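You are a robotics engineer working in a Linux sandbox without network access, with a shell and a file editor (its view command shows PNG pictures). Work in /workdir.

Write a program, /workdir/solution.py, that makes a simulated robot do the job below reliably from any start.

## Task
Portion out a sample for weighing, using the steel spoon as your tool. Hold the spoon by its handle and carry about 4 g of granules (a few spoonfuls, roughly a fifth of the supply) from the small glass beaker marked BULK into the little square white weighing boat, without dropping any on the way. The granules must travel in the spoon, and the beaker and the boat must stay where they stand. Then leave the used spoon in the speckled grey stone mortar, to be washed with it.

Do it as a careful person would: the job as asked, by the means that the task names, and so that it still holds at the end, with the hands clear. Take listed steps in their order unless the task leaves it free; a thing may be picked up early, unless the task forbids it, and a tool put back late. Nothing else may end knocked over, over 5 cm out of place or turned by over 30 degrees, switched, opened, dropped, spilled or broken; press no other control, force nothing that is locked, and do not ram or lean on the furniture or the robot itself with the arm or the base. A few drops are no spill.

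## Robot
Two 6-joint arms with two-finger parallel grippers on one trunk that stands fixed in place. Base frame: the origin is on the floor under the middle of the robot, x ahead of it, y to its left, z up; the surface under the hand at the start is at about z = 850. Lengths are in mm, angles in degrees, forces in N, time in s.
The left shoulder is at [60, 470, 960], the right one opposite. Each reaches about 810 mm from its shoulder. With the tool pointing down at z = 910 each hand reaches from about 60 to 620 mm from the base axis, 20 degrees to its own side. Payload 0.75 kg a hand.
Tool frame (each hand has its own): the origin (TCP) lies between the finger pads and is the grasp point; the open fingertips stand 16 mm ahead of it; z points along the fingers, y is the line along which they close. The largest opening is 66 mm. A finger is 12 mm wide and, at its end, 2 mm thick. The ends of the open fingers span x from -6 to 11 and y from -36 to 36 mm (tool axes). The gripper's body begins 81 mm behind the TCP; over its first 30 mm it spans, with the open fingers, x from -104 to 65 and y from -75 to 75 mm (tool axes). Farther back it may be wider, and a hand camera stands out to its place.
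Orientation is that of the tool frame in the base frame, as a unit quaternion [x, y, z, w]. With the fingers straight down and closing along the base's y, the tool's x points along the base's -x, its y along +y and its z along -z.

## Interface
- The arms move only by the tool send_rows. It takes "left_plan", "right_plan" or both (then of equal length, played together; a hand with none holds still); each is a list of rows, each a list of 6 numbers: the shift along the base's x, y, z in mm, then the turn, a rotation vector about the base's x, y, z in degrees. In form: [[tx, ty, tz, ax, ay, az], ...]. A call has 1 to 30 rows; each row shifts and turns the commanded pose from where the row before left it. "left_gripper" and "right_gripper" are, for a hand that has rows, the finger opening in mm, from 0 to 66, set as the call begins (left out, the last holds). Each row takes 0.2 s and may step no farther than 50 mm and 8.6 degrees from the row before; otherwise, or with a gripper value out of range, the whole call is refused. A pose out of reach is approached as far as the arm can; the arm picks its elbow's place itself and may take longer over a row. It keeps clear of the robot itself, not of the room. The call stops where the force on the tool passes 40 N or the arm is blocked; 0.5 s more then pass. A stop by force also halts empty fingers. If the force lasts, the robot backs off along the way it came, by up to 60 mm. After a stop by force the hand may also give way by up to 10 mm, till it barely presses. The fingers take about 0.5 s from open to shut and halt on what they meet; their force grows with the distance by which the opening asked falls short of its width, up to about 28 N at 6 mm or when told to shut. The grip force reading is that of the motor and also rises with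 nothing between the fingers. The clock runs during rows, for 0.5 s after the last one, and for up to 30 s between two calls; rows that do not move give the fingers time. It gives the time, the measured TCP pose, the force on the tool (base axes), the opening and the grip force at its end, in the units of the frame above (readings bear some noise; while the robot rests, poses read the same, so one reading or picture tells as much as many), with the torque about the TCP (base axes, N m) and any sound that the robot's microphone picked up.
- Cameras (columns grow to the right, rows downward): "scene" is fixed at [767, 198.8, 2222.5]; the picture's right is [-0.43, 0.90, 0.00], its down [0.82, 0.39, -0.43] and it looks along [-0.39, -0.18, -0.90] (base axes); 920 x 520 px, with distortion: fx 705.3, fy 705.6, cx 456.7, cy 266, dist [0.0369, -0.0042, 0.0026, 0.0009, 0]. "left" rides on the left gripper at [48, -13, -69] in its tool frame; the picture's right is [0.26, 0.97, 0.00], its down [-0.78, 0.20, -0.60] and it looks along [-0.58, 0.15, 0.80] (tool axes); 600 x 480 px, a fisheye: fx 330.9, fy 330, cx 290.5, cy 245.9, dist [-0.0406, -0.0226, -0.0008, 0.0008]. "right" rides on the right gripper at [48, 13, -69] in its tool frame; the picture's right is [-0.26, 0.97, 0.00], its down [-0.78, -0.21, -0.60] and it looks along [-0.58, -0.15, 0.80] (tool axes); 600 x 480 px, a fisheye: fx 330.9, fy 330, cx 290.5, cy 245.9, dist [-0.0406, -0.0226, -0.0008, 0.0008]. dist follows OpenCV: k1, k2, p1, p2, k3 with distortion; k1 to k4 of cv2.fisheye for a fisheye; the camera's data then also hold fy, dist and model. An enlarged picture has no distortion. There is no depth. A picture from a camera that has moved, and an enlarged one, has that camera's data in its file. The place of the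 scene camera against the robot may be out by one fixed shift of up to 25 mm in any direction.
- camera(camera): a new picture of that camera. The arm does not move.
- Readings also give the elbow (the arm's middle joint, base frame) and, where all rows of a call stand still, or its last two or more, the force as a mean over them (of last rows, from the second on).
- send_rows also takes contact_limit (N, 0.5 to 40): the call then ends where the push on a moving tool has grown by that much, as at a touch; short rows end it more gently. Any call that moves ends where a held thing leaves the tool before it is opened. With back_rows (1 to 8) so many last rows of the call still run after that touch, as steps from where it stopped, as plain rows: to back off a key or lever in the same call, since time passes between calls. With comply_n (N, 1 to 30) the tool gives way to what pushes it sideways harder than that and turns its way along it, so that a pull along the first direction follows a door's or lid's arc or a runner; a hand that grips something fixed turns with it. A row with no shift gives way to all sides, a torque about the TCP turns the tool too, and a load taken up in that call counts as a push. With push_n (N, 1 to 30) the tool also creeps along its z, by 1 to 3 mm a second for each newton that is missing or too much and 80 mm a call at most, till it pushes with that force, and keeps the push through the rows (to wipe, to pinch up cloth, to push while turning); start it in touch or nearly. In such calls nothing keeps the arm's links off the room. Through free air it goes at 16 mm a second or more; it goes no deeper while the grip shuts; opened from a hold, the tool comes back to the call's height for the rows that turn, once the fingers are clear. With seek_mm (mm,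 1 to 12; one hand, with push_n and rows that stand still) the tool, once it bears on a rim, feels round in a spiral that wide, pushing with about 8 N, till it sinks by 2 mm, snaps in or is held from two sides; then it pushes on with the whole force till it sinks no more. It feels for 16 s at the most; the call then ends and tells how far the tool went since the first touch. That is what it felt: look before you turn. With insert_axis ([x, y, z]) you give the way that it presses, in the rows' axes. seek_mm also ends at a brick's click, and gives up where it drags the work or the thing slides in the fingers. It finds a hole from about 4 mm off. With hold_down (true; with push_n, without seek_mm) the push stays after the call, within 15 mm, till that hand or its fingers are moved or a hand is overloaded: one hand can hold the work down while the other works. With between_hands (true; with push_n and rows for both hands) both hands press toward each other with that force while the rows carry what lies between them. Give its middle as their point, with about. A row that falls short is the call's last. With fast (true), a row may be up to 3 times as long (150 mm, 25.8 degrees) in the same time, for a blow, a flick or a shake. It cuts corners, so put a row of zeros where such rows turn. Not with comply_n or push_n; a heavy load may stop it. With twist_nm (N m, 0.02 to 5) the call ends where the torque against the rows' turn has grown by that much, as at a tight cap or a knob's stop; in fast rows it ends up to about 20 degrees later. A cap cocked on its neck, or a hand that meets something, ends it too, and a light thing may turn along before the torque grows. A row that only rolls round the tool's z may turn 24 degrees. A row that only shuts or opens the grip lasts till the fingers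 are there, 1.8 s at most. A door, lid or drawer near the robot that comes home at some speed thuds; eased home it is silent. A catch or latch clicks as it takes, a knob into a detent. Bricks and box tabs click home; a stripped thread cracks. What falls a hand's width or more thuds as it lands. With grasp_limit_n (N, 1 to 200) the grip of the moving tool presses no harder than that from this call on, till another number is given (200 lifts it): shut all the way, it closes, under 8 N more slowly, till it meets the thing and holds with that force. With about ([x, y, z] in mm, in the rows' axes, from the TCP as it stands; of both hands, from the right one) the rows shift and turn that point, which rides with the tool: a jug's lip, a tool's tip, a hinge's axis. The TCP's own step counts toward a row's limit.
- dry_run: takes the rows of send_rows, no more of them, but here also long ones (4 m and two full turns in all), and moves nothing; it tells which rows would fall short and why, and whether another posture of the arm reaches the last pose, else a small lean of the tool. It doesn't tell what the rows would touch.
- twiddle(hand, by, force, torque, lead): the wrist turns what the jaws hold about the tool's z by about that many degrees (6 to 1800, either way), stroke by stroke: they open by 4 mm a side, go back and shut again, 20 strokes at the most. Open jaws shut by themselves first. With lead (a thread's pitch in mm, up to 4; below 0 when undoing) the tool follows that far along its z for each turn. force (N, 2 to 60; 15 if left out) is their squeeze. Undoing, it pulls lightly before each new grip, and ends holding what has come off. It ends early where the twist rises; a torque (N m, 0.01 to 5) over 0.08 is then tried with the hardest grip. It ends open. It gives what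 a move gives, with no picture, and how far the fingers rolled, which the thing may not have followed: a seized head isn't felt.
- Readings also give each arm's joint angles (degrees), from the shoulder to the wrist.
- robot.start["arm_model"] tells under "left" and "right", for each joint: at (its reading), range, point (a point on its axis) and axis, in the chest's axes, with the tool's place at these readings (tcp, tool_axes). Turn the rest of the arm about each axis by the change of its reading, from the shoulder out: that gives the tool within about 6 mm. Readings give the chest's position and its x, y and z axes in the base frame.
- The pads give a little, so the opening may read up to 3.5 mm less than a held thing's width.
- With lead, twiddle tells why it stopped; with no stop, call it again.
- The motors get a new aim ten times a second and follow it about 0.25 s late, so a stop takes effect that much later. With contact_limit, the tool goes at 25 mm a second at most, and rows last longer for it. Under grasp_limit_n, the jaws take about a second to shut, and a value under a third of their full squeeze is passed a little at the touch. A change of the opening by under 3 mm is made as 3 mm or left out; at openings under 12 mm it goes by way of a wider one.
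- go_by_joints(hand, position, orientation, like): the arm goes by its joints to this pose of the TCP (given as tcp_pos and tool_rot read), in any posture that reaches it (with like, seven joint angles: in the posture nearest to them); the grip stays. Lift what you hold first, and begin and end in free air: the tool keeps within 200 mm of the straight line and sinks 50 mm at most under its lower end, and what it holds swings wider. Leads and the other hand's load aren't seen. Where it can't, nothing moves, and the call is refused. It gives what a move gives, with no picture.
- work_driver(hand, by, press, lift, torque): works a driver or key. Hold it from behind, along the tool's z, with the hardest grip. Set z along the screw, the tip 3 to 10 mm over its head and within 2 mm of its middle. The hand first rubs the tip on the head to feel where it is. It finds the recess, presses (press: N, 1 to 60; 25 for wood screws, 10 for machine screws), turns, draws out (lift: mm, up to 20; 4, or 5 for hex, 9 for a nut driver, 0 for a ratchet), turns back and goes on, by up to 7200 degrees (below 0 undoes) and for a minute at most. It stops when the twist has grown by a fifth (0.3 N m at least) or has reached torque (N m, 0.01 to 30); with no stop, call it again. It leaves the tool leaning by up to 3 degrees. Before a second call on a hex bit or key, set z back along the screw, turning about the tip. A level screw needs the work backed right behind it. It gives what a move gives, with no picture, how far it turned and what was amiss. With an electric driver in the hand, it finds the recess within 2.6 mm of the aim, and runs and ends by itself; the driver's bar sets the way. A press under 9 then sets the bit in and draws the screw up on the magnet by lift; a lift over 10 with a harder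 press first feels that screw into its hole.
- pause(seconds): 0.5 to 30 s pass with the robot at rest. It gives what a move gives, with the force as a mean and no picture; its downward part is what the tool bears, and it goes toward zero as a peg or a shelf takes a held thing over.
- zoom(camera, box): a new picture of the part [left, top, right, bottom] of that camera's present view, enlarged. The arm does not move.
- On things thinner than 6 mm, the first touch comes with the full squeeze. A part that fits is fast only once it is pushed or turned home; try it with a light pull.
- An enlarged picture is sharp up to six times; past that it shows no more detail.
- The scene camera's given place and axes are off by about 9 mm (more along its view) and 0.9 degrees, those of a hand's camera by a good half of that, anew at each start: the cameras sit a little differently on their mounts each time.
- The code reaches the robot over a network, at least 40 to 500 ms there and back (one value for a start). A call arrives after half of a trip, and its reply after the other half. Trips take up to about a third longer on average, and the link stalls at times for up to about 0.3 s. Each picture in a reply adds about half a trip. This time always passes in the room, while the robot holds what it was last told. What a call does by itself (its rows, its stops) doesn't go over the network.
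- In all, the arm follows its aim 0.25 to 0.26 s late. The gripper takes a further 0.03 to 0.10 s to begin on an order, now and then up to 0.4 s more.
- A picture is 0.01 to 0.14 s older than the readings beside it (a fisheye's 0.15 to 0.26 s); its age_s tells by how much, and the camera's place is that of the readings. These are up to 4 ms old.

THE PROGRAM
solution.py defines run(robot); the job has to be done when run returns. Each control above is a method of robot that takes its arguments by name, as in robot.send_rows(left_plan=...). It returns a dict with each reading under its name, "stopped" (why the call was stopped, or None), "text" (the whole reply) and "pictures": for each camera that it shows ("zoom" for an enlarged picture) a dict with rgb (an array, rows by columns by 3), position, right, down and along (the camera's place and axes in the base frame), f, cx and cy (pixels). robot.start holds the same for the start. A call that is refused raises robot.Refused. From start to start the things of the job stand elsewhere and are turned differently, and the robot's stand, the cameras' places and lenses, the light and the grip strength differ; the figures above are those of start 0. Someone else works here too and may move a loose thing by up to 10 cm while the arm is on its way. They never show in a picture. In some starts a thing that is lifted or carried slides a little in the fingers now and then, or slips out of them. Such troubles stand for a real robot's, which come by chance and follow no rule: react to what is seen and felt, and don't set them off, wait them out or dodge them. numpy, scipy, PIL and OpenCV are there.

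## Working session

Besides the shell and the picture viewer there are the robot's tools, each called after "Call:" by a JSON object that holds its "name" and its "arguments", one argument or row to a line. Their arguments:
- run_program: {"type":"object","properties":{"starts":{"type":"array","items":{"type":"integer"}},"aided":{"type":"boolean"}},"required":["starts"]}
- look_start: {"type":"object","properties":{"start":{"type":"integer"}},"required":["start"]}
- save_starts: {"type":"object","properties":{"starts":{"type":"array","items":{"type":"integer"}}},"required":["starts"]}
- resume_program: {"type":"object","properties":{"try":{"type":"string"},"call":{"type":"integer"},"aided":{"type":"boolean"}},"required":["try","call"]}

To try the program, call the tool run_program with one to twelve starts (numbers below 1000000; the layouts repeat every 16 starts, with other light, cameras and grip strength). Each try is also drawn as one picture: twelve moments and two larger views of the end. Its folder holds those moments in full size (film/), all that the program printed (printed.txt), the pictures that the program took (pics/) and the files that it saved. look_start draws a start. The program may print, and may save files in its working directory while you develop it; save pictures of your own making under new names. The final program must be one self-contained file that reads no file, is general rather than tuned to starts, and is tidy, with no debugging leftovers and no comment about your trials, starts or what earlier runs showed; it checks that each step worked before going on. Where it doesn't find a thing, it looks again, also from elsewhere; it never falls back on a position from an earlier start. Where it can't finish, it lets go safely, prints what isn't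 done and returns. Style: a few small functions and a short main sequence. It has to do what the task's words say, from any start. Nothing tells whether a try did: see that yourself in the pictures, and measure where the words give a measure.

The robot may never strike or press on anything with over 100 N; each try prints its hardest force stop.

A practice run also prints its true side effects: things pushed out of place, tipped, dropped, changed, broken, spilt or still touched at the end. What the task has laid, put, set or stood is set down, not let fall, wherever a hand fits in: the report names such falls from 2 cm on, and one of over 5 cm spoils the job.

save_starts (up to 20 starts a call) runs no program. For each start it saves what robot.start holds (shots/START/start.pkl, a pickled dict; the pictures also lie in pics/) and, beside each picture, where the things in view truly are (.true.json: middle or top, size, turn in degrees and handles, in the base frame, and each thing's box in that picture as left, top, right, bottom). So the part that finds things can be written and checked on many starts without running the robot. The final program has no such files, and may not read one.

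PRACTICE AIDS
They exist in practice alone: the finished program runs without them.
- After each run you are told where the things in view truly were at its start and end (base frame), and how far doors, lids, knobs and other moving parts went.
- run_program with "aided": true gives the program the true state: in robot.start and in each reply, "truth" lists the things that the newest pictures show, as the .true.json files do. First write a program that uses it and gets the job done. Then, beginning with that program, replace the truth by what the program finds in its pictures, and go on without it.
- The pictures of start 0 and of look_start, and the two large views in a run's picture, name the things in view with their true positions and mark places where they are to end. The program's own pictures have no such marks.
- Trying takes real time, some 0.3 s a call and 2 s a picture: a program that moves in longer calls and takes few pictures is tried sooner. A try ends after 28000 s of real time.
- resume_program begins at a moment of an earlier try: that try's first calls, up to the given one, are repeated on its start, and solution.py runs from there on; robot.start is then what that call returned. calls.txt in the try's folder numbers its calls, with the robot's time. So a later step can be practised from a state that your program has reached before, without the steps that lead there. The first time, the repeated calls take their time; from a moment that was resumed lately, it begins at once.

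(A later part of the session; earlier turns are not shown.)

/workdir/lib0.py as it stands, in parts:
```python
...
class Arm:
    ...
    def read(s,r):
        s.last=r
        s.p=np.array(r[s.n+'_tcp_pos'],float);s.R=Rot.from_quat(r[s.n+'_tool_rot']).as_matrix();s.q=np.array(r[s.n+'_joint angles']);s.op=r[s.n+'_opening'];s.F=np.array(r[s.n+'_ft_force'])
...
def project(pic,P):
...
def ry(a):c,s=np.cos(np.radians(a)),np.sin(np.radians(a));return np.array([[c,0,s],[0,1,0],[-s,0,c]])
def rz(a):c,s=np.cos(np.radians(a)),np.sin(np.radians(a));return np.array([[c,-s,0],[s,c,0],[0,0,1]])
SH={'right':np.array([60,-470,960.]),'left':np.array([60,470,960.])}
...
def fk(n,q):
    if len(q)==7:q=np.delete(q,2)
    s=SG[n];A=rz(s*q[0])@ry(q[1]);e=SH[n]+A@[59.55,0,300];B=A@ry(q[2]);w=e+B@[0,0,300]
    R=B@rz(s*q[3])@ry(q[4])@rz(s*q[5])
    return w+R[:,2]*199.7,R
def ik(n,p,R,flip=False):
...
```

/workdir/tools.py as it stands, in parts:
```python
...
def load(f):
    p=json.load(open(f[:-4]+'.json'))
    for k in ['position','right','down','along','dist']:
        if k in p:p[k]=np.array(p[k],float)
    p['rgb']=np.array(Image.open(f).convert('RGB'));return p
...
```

View /workdir/v/a.png

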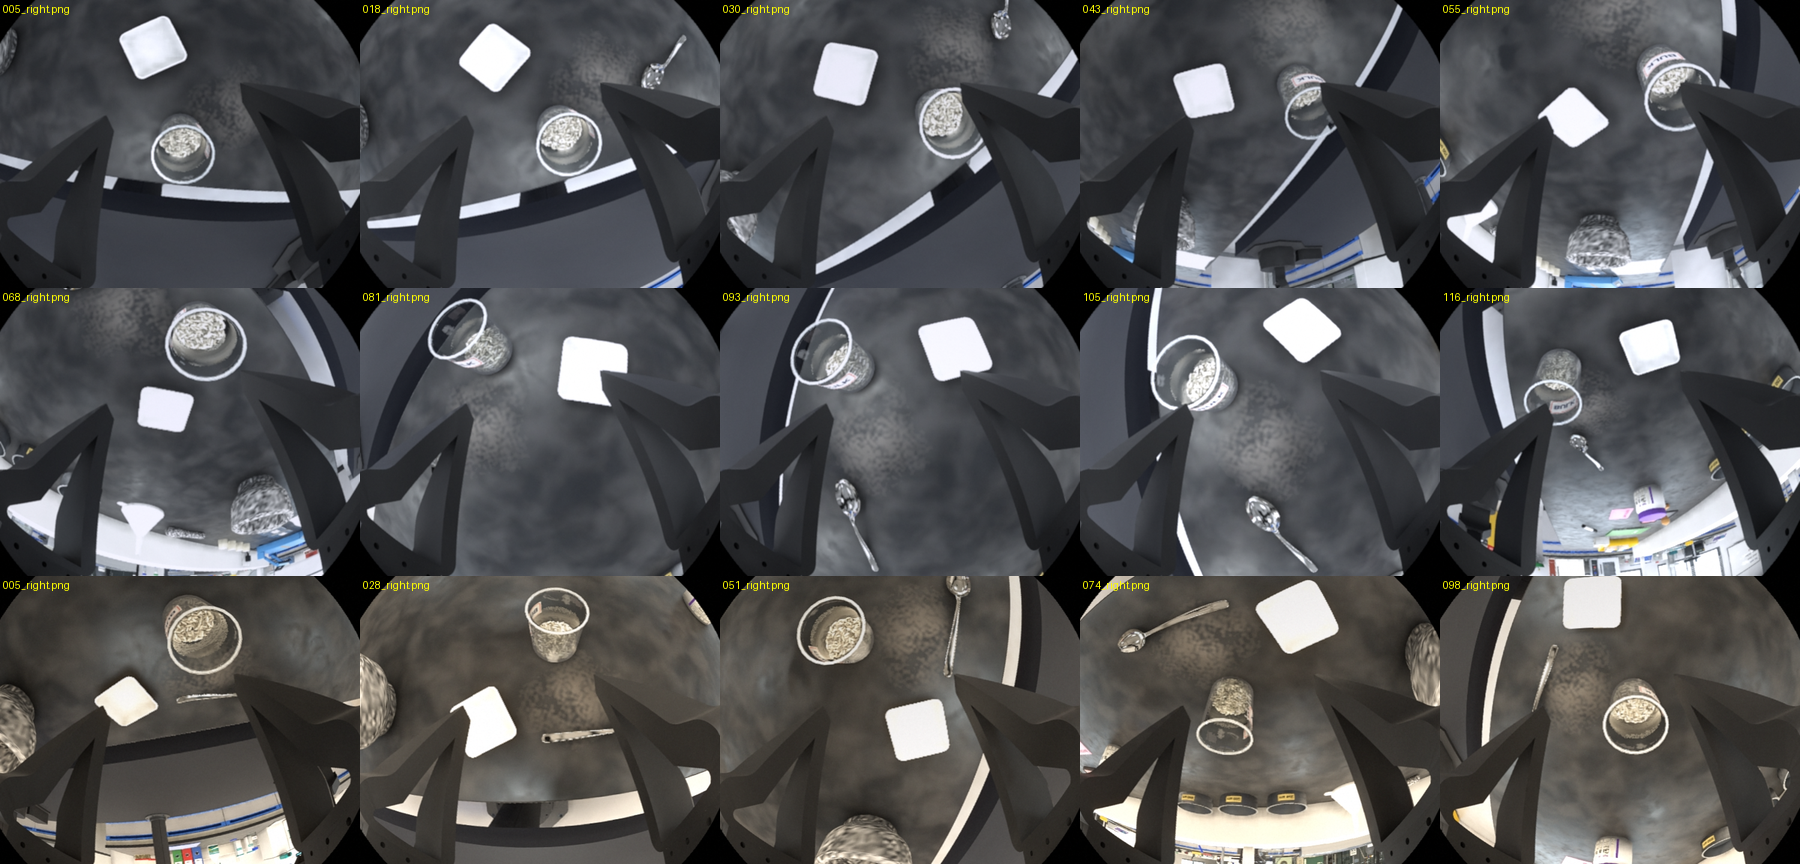

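```bash
cd /workdir; cat > vis0.py <<'EOF'
import cv2
from scipy.optimize import least_squares
from scipy.ndimage import gaussian_filter1d
def grey(pic):
    if 'grey' not in pic: pic['grey']=pic['rgb'].astype(np.float32).mean(2)
    return pic['grey']
def sample(img,uv):
    uv=uv.astype(np.float32)
    return cv2.remap(img,uv[...,0],uv[...,1],cv2.INTER_LINEAR,borderMode=cv2.BORDER_REPLICATE)
def top_view(pic,centre,half,res):
    t=np.arange(-half,half+res/2,res);X,Y=np.meshgrid(t,t)
    P=np.stack([X,Y,0*X],-1)+centre
    return sample(grey(pic),project(pic,P)),P
RIM_R,RIM_Z=24.7,921
def rim_curve(c,n=72,r=None):
    a=np.linspace(0,2*np.pi,n,endpoint=False);d=np.c_[np.cos(a),np.sin(a),0*a]
    return c+(r or RIM_R)*d,np.c_[-d[:,1],d[:,0],0*a]
def boat_curve(c,yaw,h=30):
    t=np.linspace(-22,22,14);P=np.c_[0*t+h,t,0*t];T=np.tile([0,1,0],(len(t),1))
    return np.vstack([P@rz(yaw+a).T for a in(0,90,180,270)])+c,np.vstack([T@rz(yaw+a).T for a in(0,90,180,270)])
def edges(pic,P,T,kind,reach):
    uv=project(pic,P);t=project(pic,P+.1*T)-uv;t/=np.linalg.norm(t,axis=1)[:,None]+1e-9
    n=np.c_[t[:,1],-t[:,0]]*-1
    scale=pic['f']/(np.linalg.norm(P-pic['position'],axis=1) if pic.get('model')=='fisheye' else (P-pic['position'])@pic['along'])
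    d=.1;o=np.arange(-reach-3,reach+3+d/2,d)
    I=sample(grey(pic),uv[:,None]+n[:,None]*(o[None,:,None]*scale[:,None,None]))
    if kind=='ridge':
        I=gaussian_filter1d(I,5,axis=1);k=24
        r=I-np.maximum(np.roll(I,k,1),np.roll(I,-k,1))*.5-.25*(np.roll(I,k,1)+np.roll(I,-k,1))
    else:
        r=-gaussian_filter1d(I,4,axis=1,order=1)*10
    r=r[:,30:-30];o=o[30:-30]
    j=np.argmax(r*np.exp(-.5*(o/reach)**2),1);s=r[np.arange(len(j)),j]
    H,W=grey(pic).shape;ok=(uv.min(1)>3)&(uv[:,0]<W-4)&(uv[:,1]<H-4)
    w=np.clip(s/(np.percentile(s,70)*.6+3),0,1)**2*ok
    return uv+n*(o[j]*scale)[:,None],n/scale[:,None],w
def find_rim(pic,centre,half):
    g,P=top_view(pic,np.r_[centre[:2],RIM_Z],half+32,.8)
    g=cv2.GaussianBlur(g,(0,0),.8)
    th=cv2.morphologyEx(g,cv2.MORPH_TOPHAT,cv2.getStructuringElement(cv2.MORPH_ELLIPSE,(9,9)))
    th=np.minimum(th/(g+10),.35)
    t=np.arange(-40,41)*.8;r=np.hypot(*np.meshgrid(t,t));best=None
    for k in (.9,.95,1,1.05,1.1):
        K=np.exp(-.5*((r-RIM_R*k)/1.2)**2);K2=np.exp(-.5*((np.abs(r-RIM_R*k)-4)/1.)**2)
        K=(K/K.sum()-K2/K2.sum()).astype(np.float32)
        m=cv2.matchTemplate(th,K,cv2.TM_CCORR);_,v,_,(x,y)=cv2.minMaxLoc(m)
        if best is None or v>best[0]:best=v,P[y+40,x+40],k
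    return best
def find_boat(pic,centre,half):
    g,P=top_view(pic,np.r_[centre[:2],866],half+42,1.5);best=None
    t=np.arange(-28,29)*1.5;X,Y=np.meshgrid(t,t)
    for a in range(0,90,6):
        c,s=np.cos(np.radians(a)),np.sin(np.radians(a))
        K=np.clip(30.5-np.maximum(np.abs(X*c+Y*s),np.abs(Y*c-X*s)),-1,1).astype(np.float32)
        _,v,_,(x,y)=cv2.minMaxLoc(cv2.matchTemplate(g,K,cv2.TM_CCOEFF_NORMED))
        if best is None or v>best[0]:best=v,P[y+28,x+28],a
    return best
def moved(p,x):
    q=dict(p);r=Rot.from_rotvec(x[:3],degrees=True).as_matrix()
    for k in ['right','down','along']:q[k]=r@p[k]
    q['position']=p['position']+x[3:6];return q
EOF
cat > t.py <<'EOF'
exec(open('tools.py').read());exec(open('vis0.py').read())
out={}
for s in [10,6,5]:
  log=pickle.load(open(f'runs/011_start{s}/log.pkl','rb'));res=[]
  for i,e in enumerate(log):
    p=e['pic'];grey(p);b=np.r_[e['b']['centre'][:2],RIM_Z];bo=np.r_[e['bo']['centre'][:2],866];yaw=e['bo']['yaw']
    v,c,k=find_rim(p,b,40);v2,c2,a=find_boat(p,bo,50)
    x=least_squares(lambda x:np.r_[(project(moved(p,x),[b,bo])-project(p,[c,c2])).ravel(),x[:3]/3,x[3:]/6],np.zeros(6)).x
    cur=[rim_curve(b),boat_curve(bo,yaw)]
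    for reach in (5,3,2,1,.7):
        E=[edges(moved(p,x),*cu,kind,reach) for cu,kind in zip(cur,['ridge','fall'])]
        f=lambda x:np.concatenate([((project(moved(p,x),cu[0])-t)*n).sum(1)*np.sqrt(w) for cu,(t,n,w) in zip(cur,E)])
        r=least_squares(f,x,loss='cauchy',f_scale=reach/4);x=r.x
    fr=[np.mean((np.abs(r.fun[sl])<.4)&(E[j][2]>.3)) for j,sl in enumerate([slice(0,72),slice(72,None)])]
    e['x']=x;e['ok']=min(fr)>.6;e['fr']=fr
    Rt=Rot.from_rotvec(x[:3],degrees=True);tcp=Rt.apply(e['p']-p['position'])+p['position']+x[3:]-e['p']
    if i%4==0:print(s,i,'%.2f %.2f'%(v,v2),np.array(fr),'rot(tool)',e['R'].T@x[:3],'rot',x[:3],'tcp',tcp,np.delete(e['q'],2).round())
  out[s]=log
pickle.dump(out,open('cal.pkl','wb'))
EOF
python3 t.py
```

```text
10 0 0.21 0.97 [1. 1.] rot(tool) [-3.3  7.4 -2.2] rot [-1.  -8.2  1.4] tcp [-15.1   1.8 -10.3] [  56.   18.   77.   -9.   74. -143.]
10 4 0.19 0.95 [0.9 0.9] rot(tool) [ 0.1  8.2 -0.9] rot [-0.8 -8.1  1.4] tcp [-13.    5.4  -8.6] [  58.   24.   71.  -13.   81. -116.]
10 8 0.12 0.95 [0.8 0.8] rot(tool) [0.7 7.8 0.6] rot [-3.3 -7.1 -0.5] tcp [-14.5   8.3  -6.4] [  43.   34.   54.   10.   97. -107.]
10 12 0.19 0.87 [0.8 0.9] rot(tool) [ 2.9  7.1 -2.3] rot [ 0.2 -6.9  4. ] tcp [ -5.6  11.7 -10. ] [ 74.  18.  92. -41.  71. -87.]
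10 16 0.18 0.87 [0.8 1. ] rot(tool) [ 5.5  6.4 -0.1] rot [ 0.4 -7.6  3.7] tcp [-6.1  8.5 -8.7] [ 74.  32.  66. -38.  93. -75.]
10 20 0.08 0.91 [0.8 0.8] rot(tool) [ 6.8  3.3 -1.1] rot [-2.6 -7.2  0.2] tcp [ -5.2  13.1 -11.1] [ 46.  20.  79.   9.  78. -52.]
10 24 0.22 0.95 [0.9 0.8] rot(tool) [ 6.4 -2.  -2.8] rot [-2.1 -6.7  1.8] tcp [  5.4  11.9 -11.1] [52. 15. 86.  2. 71. -4.]
10 28 0.13 0.96 [1.  0.8] rot(tool) [-0.4 -7.9 -0.9] rot [-1.4 -7.8  0.8] tcp [ -2.2  -4.2 -12.9] [ 46.  41.  41.  13. 105.  64.]
10 32 0.22 0.87 [1.  0.9] rot(tool) [-1.3 -7.4 -3.1] rot [-1.1 -7.2  3.5] tcp [ 6.8 -3.2 -5.4] [ 61.  28.  66. -10.  85.  76.]
10 36 0.13 0.93 [1.  0.8] rot(tool) [-3.4 -7.3 -2.2] rot [-1.8 -8.   1.3] tcp [ -4.7  -6.8 -12.8] [45. 33. 55. 14. 94. 86.]
10 40 0.08 0.83 [0.8 0.8] rot(tool) [-3.8 -3.5 -4.3] rot [-3.4 -5.7  1.2] tcp [-16.   -1.3 -21.5] [ 33.   9. 104.  41.  53. 101.]
10 44 0.17 0.89 [0.7 0.9] rot(tool) [-6.8 -3.2 -0.6] rot [-0.  -7.3  1.9] tcp [ -5.7 -10.1  -2.1] [ 59.  46.  31.  -9. 109. 121.]
6 0 0.23 0.95 [1.  0.9] rot(tool) [-1.5 -1.5 -0.2] rot [-1.6  1.4  0.5] tcp [ -1.5  -8.5 -13. ] [  43.   48.   28.    6.  114. -142.]
6 4 0.23 0.92 [1.  0.9] rot(tool) [-2.9 -0.8 -1.3] rot [-2.2  1.6  1.8] tcp [ -0.4  -3.8 -15. ] [  41.   37.   49.    9.  102. -120.]
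6 8 0.19 0.89 [1. 1.] rot(tool) [-3.7  0.7 -2.5] rot [-2.7  1.7  3.1] tcp [  1.7  -0.6 -15. ] [ 40.  28.  64.  10.  92. -98.]
6 12 0.24 0.95 [1.  0.9] rot(tool) [-2.4 -0.6 -3.1] rot [-1.8  2.6  2.4] tcp [12.2 -6.6 -7.2] [ 56.  28.  62. -14.  94. -81.]
6 16 0.18 0.87 [1.  0.9] rot(tool) [-3.3  2.2 -3.7] rot [-2.8  1.7  4.3] tcp [  3.6   1.2 -13.5] [ 40.  21.  76.  10.  83. -73.]
6 20 0.23 0.95 [1.  0.8] rot(tool) [-1.4  0.3 -3.5] rot [-0.9  2.1  3. ] tcp [ 7.9 -6.9 -5.9] [ 55.  37.  51. -12. 104. -58.]
6 24 0.22 0.76 [1.  0.6] rot(tool) [-2.7  1.7 -2.7] rot [-1.2  3.5  2. ] tcp [ 9.9 -5.1 -7. ] [ 52.  44.  35.  -7. 115. -31.]
6 28 0.20 0.96 [0.9 0.8] rot(tool) [ 0.3  1.7 -2.6] rot [0.3 1.7 2.6] tcp [ 8.3 -6.2 -9.4] [ 44.  43.  37.  11. 111.  45.]
6 32 0.22 0.86 [0.9 0.6] rot(tool) [ 0.8  1.7 -3.1] rot [0.8 1.5 3.2] tcp [  9.6  -8.1 -11.9] [42. 34. 52. 14. 99. 72.]
6 36 0.23 0.81 [0.6 0.8] rot(tool) [ 3.6 -1.3 -3.4] rot [-4.2  0.9  2.7] tcp [11.3  2.3 -2.1] [ 58.  29.  66. -10.  88.  86.]
6 40 0.22 0.90 [1.  0.7] rot(tool) [ 1.   1.8 -3. ] rot [1.3 1.3 3.2] tcp [  9.1  -9.3 -13. ] [41. 26. 65. 14. 87. 94.]
6 44 0.14 0.86 [0.8 0.9] rot(tool) [ 4.3 -2.7 -2.9] rot [-2.2  2.2  4.9] tcp [  5.    4.5 -15.6] [ 33.   2. 112.  39.  44. 113.]
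6 48 0.24 0.97 [0.7 1. ] rot(tool) [-1.8 -0.4 -1.4] rot [-0.1 -1.5  1.8] tcp [ 4.6 -8.5 -0.7] [ 55.  46.  32.  -8. 109. 131.]
5 0 0.24 0.88 [1. 1.] rot(tool) [-1.2 -5.1  5.4] rot [-1.8  5.1 -5.2] tcp [ 6.  -7.8 -1.4] [  31.   27.   65.    6.   98. -143.]
5 4 0.23 0.92 [1. 1.] rot(tool) [-5.7 -2.   4.6] rot [-2.2  6.4 -3.5] tcp [ 9.4 -4.3 -0.7] [ 28.  16.  84.  10.  84. -99.]
5 8 0.26 0.87 [0.6 1. ] rot(tool) [-4.9 -0.7  4.2] rot [-0.8  1.  -6.4] tcp [15.3 -4.9 15.3] [ 65.  13.  99. -40.  79. -74.]
5 12 0.17 0.74 [0.7 0.8] rot(tool) [-6.5  4.6  4.4] rot [-2.   8.3 -3.2] tcp [14.9 -8.5  3. ] [ 32.   4. 100.   7.  70. -40.]
5 16 0.21 0.88 [1.  0.7] rot(tool) [0.3 5.  3.6] rot [-0.4  5.  -3.5] tcp [  7.7 -16.4   6.6] [33. 27. 67. 10. 98. 44.]
5 20 0.19 0.90 [1.  0.8] rot(tool) [2.7 4.8 4.1] rot [ 0.3  6.  -3.3] tcp [  6.7 -16.1   3.8] [31. 19. 77. 14. 89. 70.]
5 24 0.20 0.88 [1. 1.] rot(tool) [ 7.2 -3.1  6.3] rot [ 1.2 10.  -0.5] tcp [7.2 3.6 1. ] [ 19.  -9. 125.  41.  44. 109.]
5 28 0.19 0.89 [0.8 0.9] rot(tool) [ 5.4 -1.8  5.6] rot [ 1.   6.6 -4.3] tcp [  6.7 -10.9  -1.1] [ 33.   7.  95.   8.  68. 146.]
```

```bash
cd /workdir; cat > t.py <<'EOF'
exec(open('tools.py').read());exec(open('vis0.py').read())
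out=pickle.load(open('cal.pkl','rb'))
np.set_printoptions(precision=2)
def RV(v):return Rot.from_rotvec(v,degrees=True).as_matrix()
def pred(e,a,mode):
    p=e['pic'];R=e['R'];t=e['p'];C=np.c_[p['right'],p['down'],p['along']]
    cam=R.T@(p['position']-t)+a[6:9];Cl=RV(a[9:12])@R.T@C
    q=np.delete(e['q'],2)
    if 'j' in mode:
        dq=a[12:18].copy()
        if 'b' in mode: dq=dq+a[18:24]*np.tanh((ik('right',e['cp'],e['cR'])-q)/.3)
        t0,R0=fk('right',q);t1,R1=fk('right',q+dq);t=t+t1-t0;R=R1@R0.T@R
    if 'r' in mode: R=RV(a[:3])@R
    if 's' in mode: t=SH['right']+RV(a[:3])@(t-SH['right']);R=RV(a[:3])@R
    if 't' in mode: t=t+a[3:6]
    return t+R@cam,R@Cl
for s,log in out.items():
  log=[e for e in log if e['ok']]
  for e in log:
    e['m']=m=moved(e['pic'],e['x']);e['C']=np.c_[m['right'],m['down'],m['along']]
    e['L']=np.array([np.r_[e['b']['centre'][:2],RIM_Z],np.r_[e['bo']['centre'][:2],866]])
  for mode in ['rt','j','jt','jst','jrt','jrtb']:
    def f(a):
        r=[]
        for e in log:
            c,C=pred(e,a,mode)
            r.append(np.r_[((e['L']-c)@C-(e['L']-e['m']['position'])@e['C']).ravel(),Rot.from_matrix(C@e['C'].T).as_rotvec(degrees=True)])
        return np.r_[np.concatenate(r),a[:6]/30,a[6:9]/4,a[9:12]/.4,a[12:]/10]
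    r=least_squares(f,np.zeros(24),loss='soft_l1');F=r.fun[:-24].reshape(-1,9)
    print(s,len(log),mode,'rms',np.sqrt((F**2).mean(0)).round(1),'rot',r.x[:3].round(1),'t',r.x[3:6].round(1),'cam',r.x[6:12].round(1),'dq',r.x[12:18].round(1) if 'j' in mode else '',r.x[18:] if 'b' in mode else '')
EOF
python3 t.py
```

```text
10 45 rt rms [2.5 2.2 3.6 2.6 1.7 3.3 1.1 0.8 1.1] rot [-2.8 -7.6  6.9] t [-8.   3.5 -1.2] cam [-10.3  -0.9   8.2  -0.5  -0.1   5.3] dq  
10 45 j rms [2.3 2.  2.9 1.3 1.8 3.2 0.8 2.7 0.8] rot [0. 0. 0.] t [0. 0. 0.] cam [-11.9  -4.5  15.   -0.7   0.4  -0. ] dq [ 2.2 -2.   2.1 -4.8 -2.2  1.4] 
10 45 jt rms [1.1 1.2 2.5 0.5 0.9 2.  2.2 1.5 1.3] rot [0. 0. 0.] t [-13.6  10.3 -34.9] cam [-11.2  -3.9   9.9  -0.3   0.5   0. ] dq [ 0.2 -4.4  0.5 -4.7 -0.3 -0.4] 
10 45 jst rms [0.8 0.9 2.2 0.7 1.1 1.8 0.6 0.5 0.9] rot [-2.1 -2.   0.1] t [ -0.3  -1.  -23. ] cam [-11.3  -3.6  11.4  -0.3   0.4   0. ] dq [ 2.1 -3.7  0.5 -4.3 -0.5  0.9] 
10 45 jrt rms [1.1 1.2 2.4 0.9 1.1 2.1 0.8 0.7 1. ] rot [-2.5 -2.2  2. ] t [ -9.    6.4 -31.2] cam [-10.9  -4.   10.   -0.4   0.4   0. ] dq [ 0.7 -3.8  0.2 -3.3 -0.3  1.6] 
10 45 jrtb rms [1.4 1.  2.1 1.  1.  1.6 0.8 0.6 0.9] rot [-3.4 -2.3  2.7] t [ -9.6   8.2 -37.3] cam [-11.4  -4.1   9.5  -0.5   0.3   0. ] dq [ 0.4 -4.5  0.2 -2.9 -0.3  2. ] [ 0.02  0.06 -0.15  0.18 -0.08 -0.13]
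6 47 rt rms [2.2 2.4 7.7 2.1 2.1 6.8 1.9 1.1 1. ] rot [-2.4  0.8  5.3] t [ 7.4 -2.7  7.1] cam [-3.5  1.9 16.7 -0.5 -0.1  2.2] dq  
6 47 j rms [1.9 2.1 4.8 1.8 1.3 5.6 1.7 3.3 0.7] rot [0. 0. 0.] t [0. 0. 0.] cam [-2.7  3.1 13.1  0.6 -0.2  0.1] dq [ 0.4  0.4 -1.1 -2.6  1.4 -2.8] 
6 47 jt rms [2.  2.5 4.6 1.2 1.1 5.4 2.3 2.4 0.7] rot [0. 0. 0.] t [19.3 -8.7  6.1] cam [-3.   2.5 10.9  0.2 -0.2  0. ] dq [ 2.9  0.8 -0.2 -2.6  1.5  0. ] 
6 47 jst rms [1.7 1.4 4.1 1.6 0.9 2.9 1.4 1.1 0.6] rot [1.1 4.2 0.7] t [14.7 -5.1  8.9] cam [-4.   0.6 11.1 -0.6  0.4  0. ] dq [ 1.5 -1.  -0.2 -3.6  1.4 -0.8] 
6 47 jrt rms [1.9 2.  4.4 1.8 1.6 3.6 1.3 1.2 0.5] rot [ 2.1  4.4 -3. ] t [ 21.6 -11.1   2.8] cam [-4.3  1.3 13.  -0.4  0.4  0. ] dq [ 3.6  0.  -0.1 -5.   1.1 -2.2] 
6 47 jrtb rms [2.1 1.4 3.8 1.9 1.2 3.1 1.2 1.1 0.5] rot [ 3.1  4.  -4. ] t [ 23.7 -15.1  11.6] cam [-3.3  1.3 14.2  0.   0.1  0. ] dq [ 4.3  1.1 -0.5 -5.3  1.2 -2.4] [ 0.09 -0.27  0.14 -0.08 -0.11 -0.4 ]
5 28 rt rms [2.8 2.8 6.3 2.5 1.6 4.1 2.  1.4 1.2] rot [-0.7  5.2  3.3] t [10.7 -9.7 13.7] cam [-1.6  1.5 10.8 -0.6 -0.1  7.8] dq  
5 28 j rms [2.6 2.2 5.6 1.7 2.1 5.2 2.4 1.9 0.8] rot [0. 0. 0.] t [0. 0. 0.] cam [ 1.6 -3.9 -5.1 -0.2 -0.3  0.1] dq [-1.6  3.9 -5.2  0.5  6.5  3.6] 
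5 28 jt rms [2.3 1.5 4.6 0.9 1.3 4.5 3.1 1.8 0.9] rot [0. 0. 0.] t [-0.1 20.4  6.2] cam [ 1.5 -4.1 -6.1 -0.1 -0.2  0.1] dq [-3.7  3.3 -2.6  0.1  6.1  1.6] 
5 28 jst rms [1.4 1.6 3.9 1.  1.1 1.9 1.6 1.5 0.5] rot [2.  4.7 1.5] t [19.5 -8.1  9.4] cam [-0.8 -3.9  0.1 -0.6  0.3  0. ] dq [-0.2 -1.1 -0.8 -1.2  3.9  6.1] 
5 28 jrt rms [1.6 1.9 4.7 1.2 1.2 3.3 1.4 1.5 0.5] rot [ 3.2  3.5 -2.4] t [20.9 -9.9 -0.8] cam [-0.2 -3.7 -2.6 -0.5  0.3  0. ] dq [ 1.8  1.  -1.6 -2.2  4.8  4.5] 
5 28 jrtb rms [1.5 1.7 4.1 1.3 1.3 2.8 1.4 1.5 0.5] rot [ 4.   3.7 -5.1] t [ 24.  -19.7   5.5] cam [-0.5 -3.8  0.9 -0.2  0.3  0. ] dq [ 3.5  2.  -2.6 -3.1  5.   3.7] [ 0.11 -0.22  0.13  0.02 -0.11 -0.57]
```

```bash
cd /workdir; cat > t.py <<'EOF'
exec(open('tools.py').read());exec(open('vis0.py').read())
out=pickle.load(open('cal.pkl','rb'))
np.set_printoptions(precision=2)
for s,log in out.items():
  log=[e for e in log if e['ok']][::2]
  e=log[0];b=np.r_[e['b']['centre'][:2],RIM_Z];bo=np.r_[e['bo']['centre'][:2],866];yaw=e['bo']['yaw']
  X=np.array([e['x'] for e in log]);g=np.array([24.7,30,0,0])
  def cur(g):return [rim_curve(b+[0,0,g[2]],r=g[0]),boat_curve(bo,yaw+g[3],g[1])]
  for it in range(3):
    E=[[edges(moved(e['pic'],x),*cu,kind,1.2) for cu,kind in zip(cur(g),['ridge','fall'])] for e,x in zip(log,X)]
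    def f(a):
        c=cur(a[:4])
        return np.concatenate([((project(moved(e['pic'],x),cu[0])-t)*n).sum(1)*np.sqrt(w) for e,x,EE in zip(log,a[4:].reshape(-1,6),E) for cu,(t,n,w) in zip(c,EE)])
    r=least_squares(f,np.r_[g,X.ravel()],loss='cauchy',f_scale=.2,max_nfev=15);g=r.x[:4];X=r.x[4:].reshape(-1,6)
    print(s,g,np.median(np.abs(r.fun)))
  F=r.fun.reshape(len(log),-1)
  print(np.median(F[:,:72],0));print(np.median(F[:,72:86],0))
EOF
python3 t.py
```

```text
10 [26.02 30.24  0.12  0.25] 0.05309209229148798
10 [26.6  30.38  0.95  0.22] 0.044888736201705234
10 [26.79 30.43  1.28  0.22] 0.040319307339074135
[-0.03  0.    0.03 -0.01  0.01  0.02 -0.02 -0.02  0.05 -0.02 -0.03  0.05 -0.03 -0.01  0.04 -0.01 -0.03  0.02 -0.03 -0.02  0.01  0.02 -0.01  0.07  0.02  0.
  0.05  0.01 -0.02  0.02 -0.04 -0.01  0.02 -0.01 -0.    0.02 -0.01 -0.01  0.01 -0.01 -0.02  0.   -0.01 -0.01  0.01 -0.02 -0.    0.01 -0.01 -0.    0.04 -0.
 -0.    0.02 -0.03  0.    0.02 -0.02 -0.    0.02 -0.01  0.    0.03 -0.02 -0.03  0.03 -0.01  0.03  0.01 -0.02 -0.01  0.01]
[ 0.01 -0.04 -0.02 -0.02 -0.02 -0.01 -0.01 -0.   -0.01 -0.01 -0.    0.    0.    0.01]
6 [26.43 30.32  2.04 -0.15] 0.06311093448085087
6 [26.76 30.37  1.78 -0.27] 0.05179823805232452
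6 [26.86 30.38  1.69 -0.3 ] 0.05672020078132718
[-0.02  0.    0.03 -0.02  0.01  0.01 -0.06 -0.    0.01 -0.01 -0.01  0.01 -0.09 -0.01 -0.   -0.08  0.    0.05 -0.01  0.06  0.02 -0.02  0.07  0.04 -0.05  0.
  0.02 -0.02  0.01  0.01 -0.05  0.01  0.01 -0.08  0.01  0.02 -0.01  0.02  0.02 -0.08  0.    0.01 -0.07  0.01  0.03 -0.07  0.01  0.07 -0.08  0.01  0.02 -0.01
  0.    0.01 -0.02  0.02  0.02 -0.    0.    0.01 -0.01 -0.01 -0.   -0.02 -0.    0.01 -0.01 -0.01  0.01 -0.01  0.    0.05]
[ 0.02 -0.01  0.    0.    0.01  0.01 -0.   -0.    0.    0.    0.01  0.01  0.02  0.02]
5 [26.06 30.34  1.71 -0.26] 0.05319545013513194
5 [26.62 30.48  2.23 -0.37] 0.049535645750378623
5 [26.8  30.54  2.4  -0.42] 0.05120670203553132
[-0.06 -0.01  0.01 -0.09  0.    0.03 -0.04 -0.    0.02 -0.08  0.   -0.   -0.07  0.    0.01 -0.09  0.07  0.05 -0.02  0.02  0.04 -0.02  0.04  0.05 -0.01  0.03
  0.01 -0.08 -0.02  0.05 -0.02  0.04  0.   -0.08  0.01 -0.01 -0.05  0.02 -0.   -0.02  0.02  0.01 -0.04  0.   -0.01 -0.08  0.    0.02 -0.06  0.03  0.01 -0.
  0.01  0.01 -0.05  0.01  0.01 -0.    0.02  0.02 -0.05 -0.   -0.01 -0.09  0.03  0.01 -0.03  0.01  0.02 -0.01  0.04  0.  ]
[ 0.03  0.    0.05 -0.    0.02 -0.07 -0.03 -0.02 -0.02  0.03 -0.01 -0.    0.03  0.04]
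```

```bash
cd /workdir; sed -i 's/^RIM_R,RIM_Z=.*/RIM_R,RIM_Z=26.9,922.5/; s/def boat_curve(c,yaw,h=30)/def boat_curve(c,yaw,h=30.4)/' vis0.py; cat > t.py <<'EOF'
exec(open('tools.py').read());exec(open('vis0.py').read())
out=pickle.load(open('cal.pkl','rb'))
np.set_printoptions(precision=2)
def RV(v):return Rot.from_rotvec(v,degrees=True).as_matrix()
def grav(q):
    # gravity torque shape for shoulder, elbow, forearm roll, wrist
    def U(q):
        A=rz(q[0])@ry(q[1]);e=A@[59.55,0,300];B=A@ry(q[2]);w=e+B@[0,0,300];R=B@rz(q[3])@ry(q[4])@rz(q[5])
        return (.8*e[2]/2+.9*(e[2]+w[2])/2+.9*(w[2]+R[2,2]*80))*9.81e-3
    return np.array([-(U(q+d)-U(q-d))/np.radians(2) for d in np.eye(6)])
def pred(e,a,mode):
    p=e['pic'];R=e['R'];t=e['p'];C=np.c_[p['right'],p['down'],p['along']]
    cam=R.T@(p['position']-t)+a[6:9];Cl=RV(a[9:12])@R.T@C
    q=np.delete(e['q'],2)
    if 'j' in mode:
        dq=a[12:18].copy()
        if 'g' in mode: dq=dq+a[18:24]*e['g']
        if 's' in mode: dq=dq+a[24:30]*(q-e['qm'])/50
        t0,R0=fk('right',q);t1,R1=fk('right',q+dq);t=t+t1-t0;R=R1@R0.T@R
    if 'r' in mode: R=RV(a[:3])@R
    if 't' in mode: t=t+a[3:6]
    return t+R@cam,R@Cl
for s,log in out.items():
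  for i,e in enumerate(log):
    p=e['pic'];x=e['x'];b=np.r_[e['b']['centre'][:2],RIM_Z];bo=np.r_[e['bo']['centre'][:2],866]
    cur=[rim_curve(b),boat_curve(bo,e['bo']['yaw']+{10:.22,6:-.3,5:-.4}[s])]
    for reach in (3,2,1,.7):
        E=[edges(moved(p,x),*cu,kind,reach) for cu,kind in zip(cur,['ridge','fall'])]
        f=lambda x:np.concatenate([((project(moved(p,x),cu[0])-t)*n).sum(1)*np.sqrt(w) for cu,(t,n,w) in zip(cur,E)])
        r=least_squares(f,x,loss='cauchy',f_scale=reach/4);x=r.x
    fr=[np.mean((np.abs(r.fun[sl])<.25)&(E[j][2]>.3)) for j,sl in enumerate([slice(0,72),slice(72,None)])]
    e['x']=x;e['ok']=min(fr)>.65
  log=[e for e in log if e['ok']];qm=np.mean([np.delete(e['q'],2) for e in log],0)
  for e in log:
    e['m']=m=moved(e['pic'],e['x']);e['C']=np.c_[m['right'],m['down'],m['along']];e['g']=grav(np.delete(e['q'],2));e['qm']=qm
    e['L']=np.array([np.r_[e['b']['centre'][:2],RIM_Z],np.r_[e['bo']['centre'][:2],866]])
  for mode in ['rt','j','jg','jrt','jsg','jsgrt']:
    def f(a):
        r=[]
        for e in log:
            c,C=pred(e,a,mode)
            r.append(np.r_[((e['L']-c)@C-(e['L']-e['m']['position'])@e['C']).ravel(),Rot.from_matrix(C@e['C'].T).as_rotvec(degrees=True)*2])
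        return np.r_[np.concatenate(r),a[:6]/30,a[6:9]/4,a[9:12]/.4,a[12:]/10]
    r=least_squares(f,np.zeros(30),loss='soft_l1',max_nfev=20);F=r.fun[:-30].reshape(-1,9)
    print(s,len(log),mode,'rms',(np.sqrt((F**2).mean(0))/[1,1,1,1,1,1,2,2,2]).round(1),'rot',r.x[:3].round(1),'t',r.x[3:6].round(1),'cam',r.x[6:12].round(1),'dq',r.x[12:18].round(1) if 'j' in mode else '',r.x[18:24].round(1) if 'g' in mode else '',r.x[24:].round(1) if 's' in mode else '')
pickle.dump(out,open('cal2.pkl','wb'))
EOF
python3 t.py
```

```text
10 45 rt rms [2.7 2.1 5.3 2.9 2.  5.  0.5 0.6 0.9] rot [-3.4 -4.3  5.8] t [-0.9  6.  -0.1] cam [-7.2  0.1  0.7 -0.2 -0.4  4.3] dq   
10 45 j rms [0.5 0.4 0.5 0.4 0.3 0.4 0.4 0.2 0.1] rot [0. 0. 0.] t [0. 0. 0.] cam [-6.2 -1.7  0.7 -0.  -0.4  0.1] dq [ 2.1  0.4 -0.4 -4.9 -0.3  0.9]  
10 45 jg rms [0.4 0.3 0.3 0.3 0.2 0.3 0.3 0.3 0.1] rot [0. 0. 0.] t [0. 0. 0.] cam [-6.2 -1.7 -0.3 -0.  -0.4  0. ] dq [ 2.1  1.2  0.9 -4.9 -0.3  0.9] [-0.  -0.1 -0.4 -0.5  0.4  0. ] 
10 45 jrt rms [0.2 0.2 0.2 0.2 0.2 0.2 0.1 0.1 0.1] rot [-0.3  0.1 -0.1] t [-3.3  4.9 -0.7] cam [-6.4 -1.6  0.8  0.1 -0.3  0. ] dq [ 1.5  0.1 -0.  -4.9 -0.5  0.3]  
10 45 jsg rms [0.3 0.2 0.3 0.2 0.2 0.3 0.2 0.2 0.1] rot [0. 0. 0.] t [0. 0. 0.] cam [-6.1 -1.7 -3.2 -0.  -0.3  0. ] dq [ 2.1  2.5 -0.6 -5.  -0.6  0.9] [ 0.  -0.2  0.1  0.9 -0.2  0. ] [-0.7  0.1 -0.4  0.5 -0.2  0. ]
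10 45 jsgrt rms [0.2 0.2 0.2 0.2 0.2 0.2 0.1 0.1 0.1] rot [-0.5  0.2 -0.1] t [-3.3  5.2 -2.1] cam [-6.5 -1.6  1.5  0.1 -0.3  0. ] dq [ 1.5 -0.   0.2 -4.8 -0.4  0.3] [-0.  -0.  -0.1 -0.2 -0.6  0. ] [ 0.2  0.1  0.  -0.1 -0.2  0. ]
6 52 rt rms [1.9 1.3 4.3 2.3 1.9 3.8 0.5 0.6 0.8] rot [-3.7 -1.5  4. ] t [ 2.  -0.2  6.4] cam [-0.9  2.4  8.6 -0.3  0.1  1.1] dq   
6 52 j rms [1.4 1.2 1.8 1.4 1.1 1.9 0.6 0.5 0.2] rot [0. 0. 0.] t [0. 0. 0.] cam [-0.3  2.5  3.2 -0.1  0.1  0.1] dq [ 0.9  0.8 -1.4 -3.3  1.7 -2.1]  
6 52 jg rms [0.9 0.8 1.6 1.  0.5 1.7 0.6 0.4 0.2] rot [0. 0. 0.] t [0. 0. 0.] cam [-0.   2.5  1.  -0.1 -0.   0. ] dq [ 0.9  2.8  2.8 -3.2  1.9 -2.1] [ 0.  -0.2 -1.1 -1.4  1.7  0. ] 
6 52 jrt rms [1.  0.4 1.8 1.2 0.3 1.9 0.2 0.3 0.1] rot [-0.3  0.  -0.1] t [ 5.5  3.9 -0.2] cam [-0.6  2.5  2.4 -0.1  0.1 -0. ] dq [ 1.1  0.  -0.  -3.2  1.6 -1.9]  
6 52 jsg rms [0.9 0.5 1.6 1.1 0.4 1.7 0.3 0.3 0.3] rot [0. 0. 0.] t [0. 0. 0.] cam [ 0.1  2.7 -5.3 -0.1  0.  -0. ] dq [ 0.9  5.1 -2.9 -3.3  1.2 -2. ] [ 0.  -0.4  0.5  2.7  0.5  0. ] [-1.6  1.1 -0.1  1.8  0.4  0. ]
6 52 jsgrt rms [1.  0.4 1.7 1.1 0.3 1.8 0.2 0.2 0.1] rot [ 0.3 -0.5 -0.2] t [6.  4.1 6.3] cam [-0.6  2.5  4.1 -0.1  0.1 -0. ] dq [ 1.1  0.9  1.9 -3.1  1.8 -1.9] [ 0.  -0.  -0.5  0.2  1.7 -0. ] [ 0.2  0.4  0.3 -0.2  0.6  0. ]
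5 30 rt rms [2.7 1.6 3.2 2.9 1.7 2.2 0.8 0.8 1.2] rot [-2.5  2.5  1.5] t [ 3.8 -6.1 17.1] cam [ 1.8  4.   6.2  0.2 -0.3  6.3] dq   
5 30 j rms [1.  1.5 1.9 0.9 1.4 1.6 0.2 0.3 0.2] rot [0. 0. 0.] t [0. 0. 0.] cam [ 3.4 -1.6 -6.6  0.2 -0.2  0. ] dq [-0.6  1.8 -3.2 -0.7  4.9  4.6]  
5 30 jg rms [0.5 0.6 0.5 0.4 0.4 0.6 0.5 0.3 0.1] rot [0. 0. 0.] t [0. 0. 0.] cam [ 3.7 -1.7 -7.7  0.1 -0.3  0. ] dq [-0.7  3.7  0.6 -0.7  4.9  4.5] [ 0.  -0.3 -1.  -1.7  1.5  0. ] 
5 30 jrt rms [0.1 0.2 0.3 0.2 0.2 0.3 0.2 0.1 0.1] rot [ 0.1  0.1 -0.2] t [11.5  0.7 -1.5] cam [ 3.8 -1.2 -8.   0.1 -0.2  0. ] dq [ 0.3  0.1 -0.8 -0.8  4.4  5.3]  
5 30 jsg rms [0.2 0.4 0.3 0.4 0.2 0.4 0.3 0.2 0.3] rot [0. 0. 0.] t [0. 0. 0.] cam [ 3.9 -1.2 -9.   0.2 -0.3  0.1] dq [-0.6  3.  -4.6 -0.7  4.7  4.5] [-0.  -0.1  0.4  1.   0.6  0. ] [-0.8  0.5  0.9  1.   0.9 -0. ]
5 30 jsgrt rms [0.2 0.2 0.3 0.1 0.1 0.3 0.2 0.1 0.1] rot [ 0.2 -0.1 -0.1] t [10.4 -0.1  3.3] cam [ 3.5 -1.7 -2.7  0.1 -0.2 -0.4] dq [ 0.2 -0.5 -2.6 -0.7  4.9  5.7] [-0.   0.2  0.2 -0.4  0.6  0. ] [ 0.6  0.1  1.  -0.4  0.6 -0. ]
```

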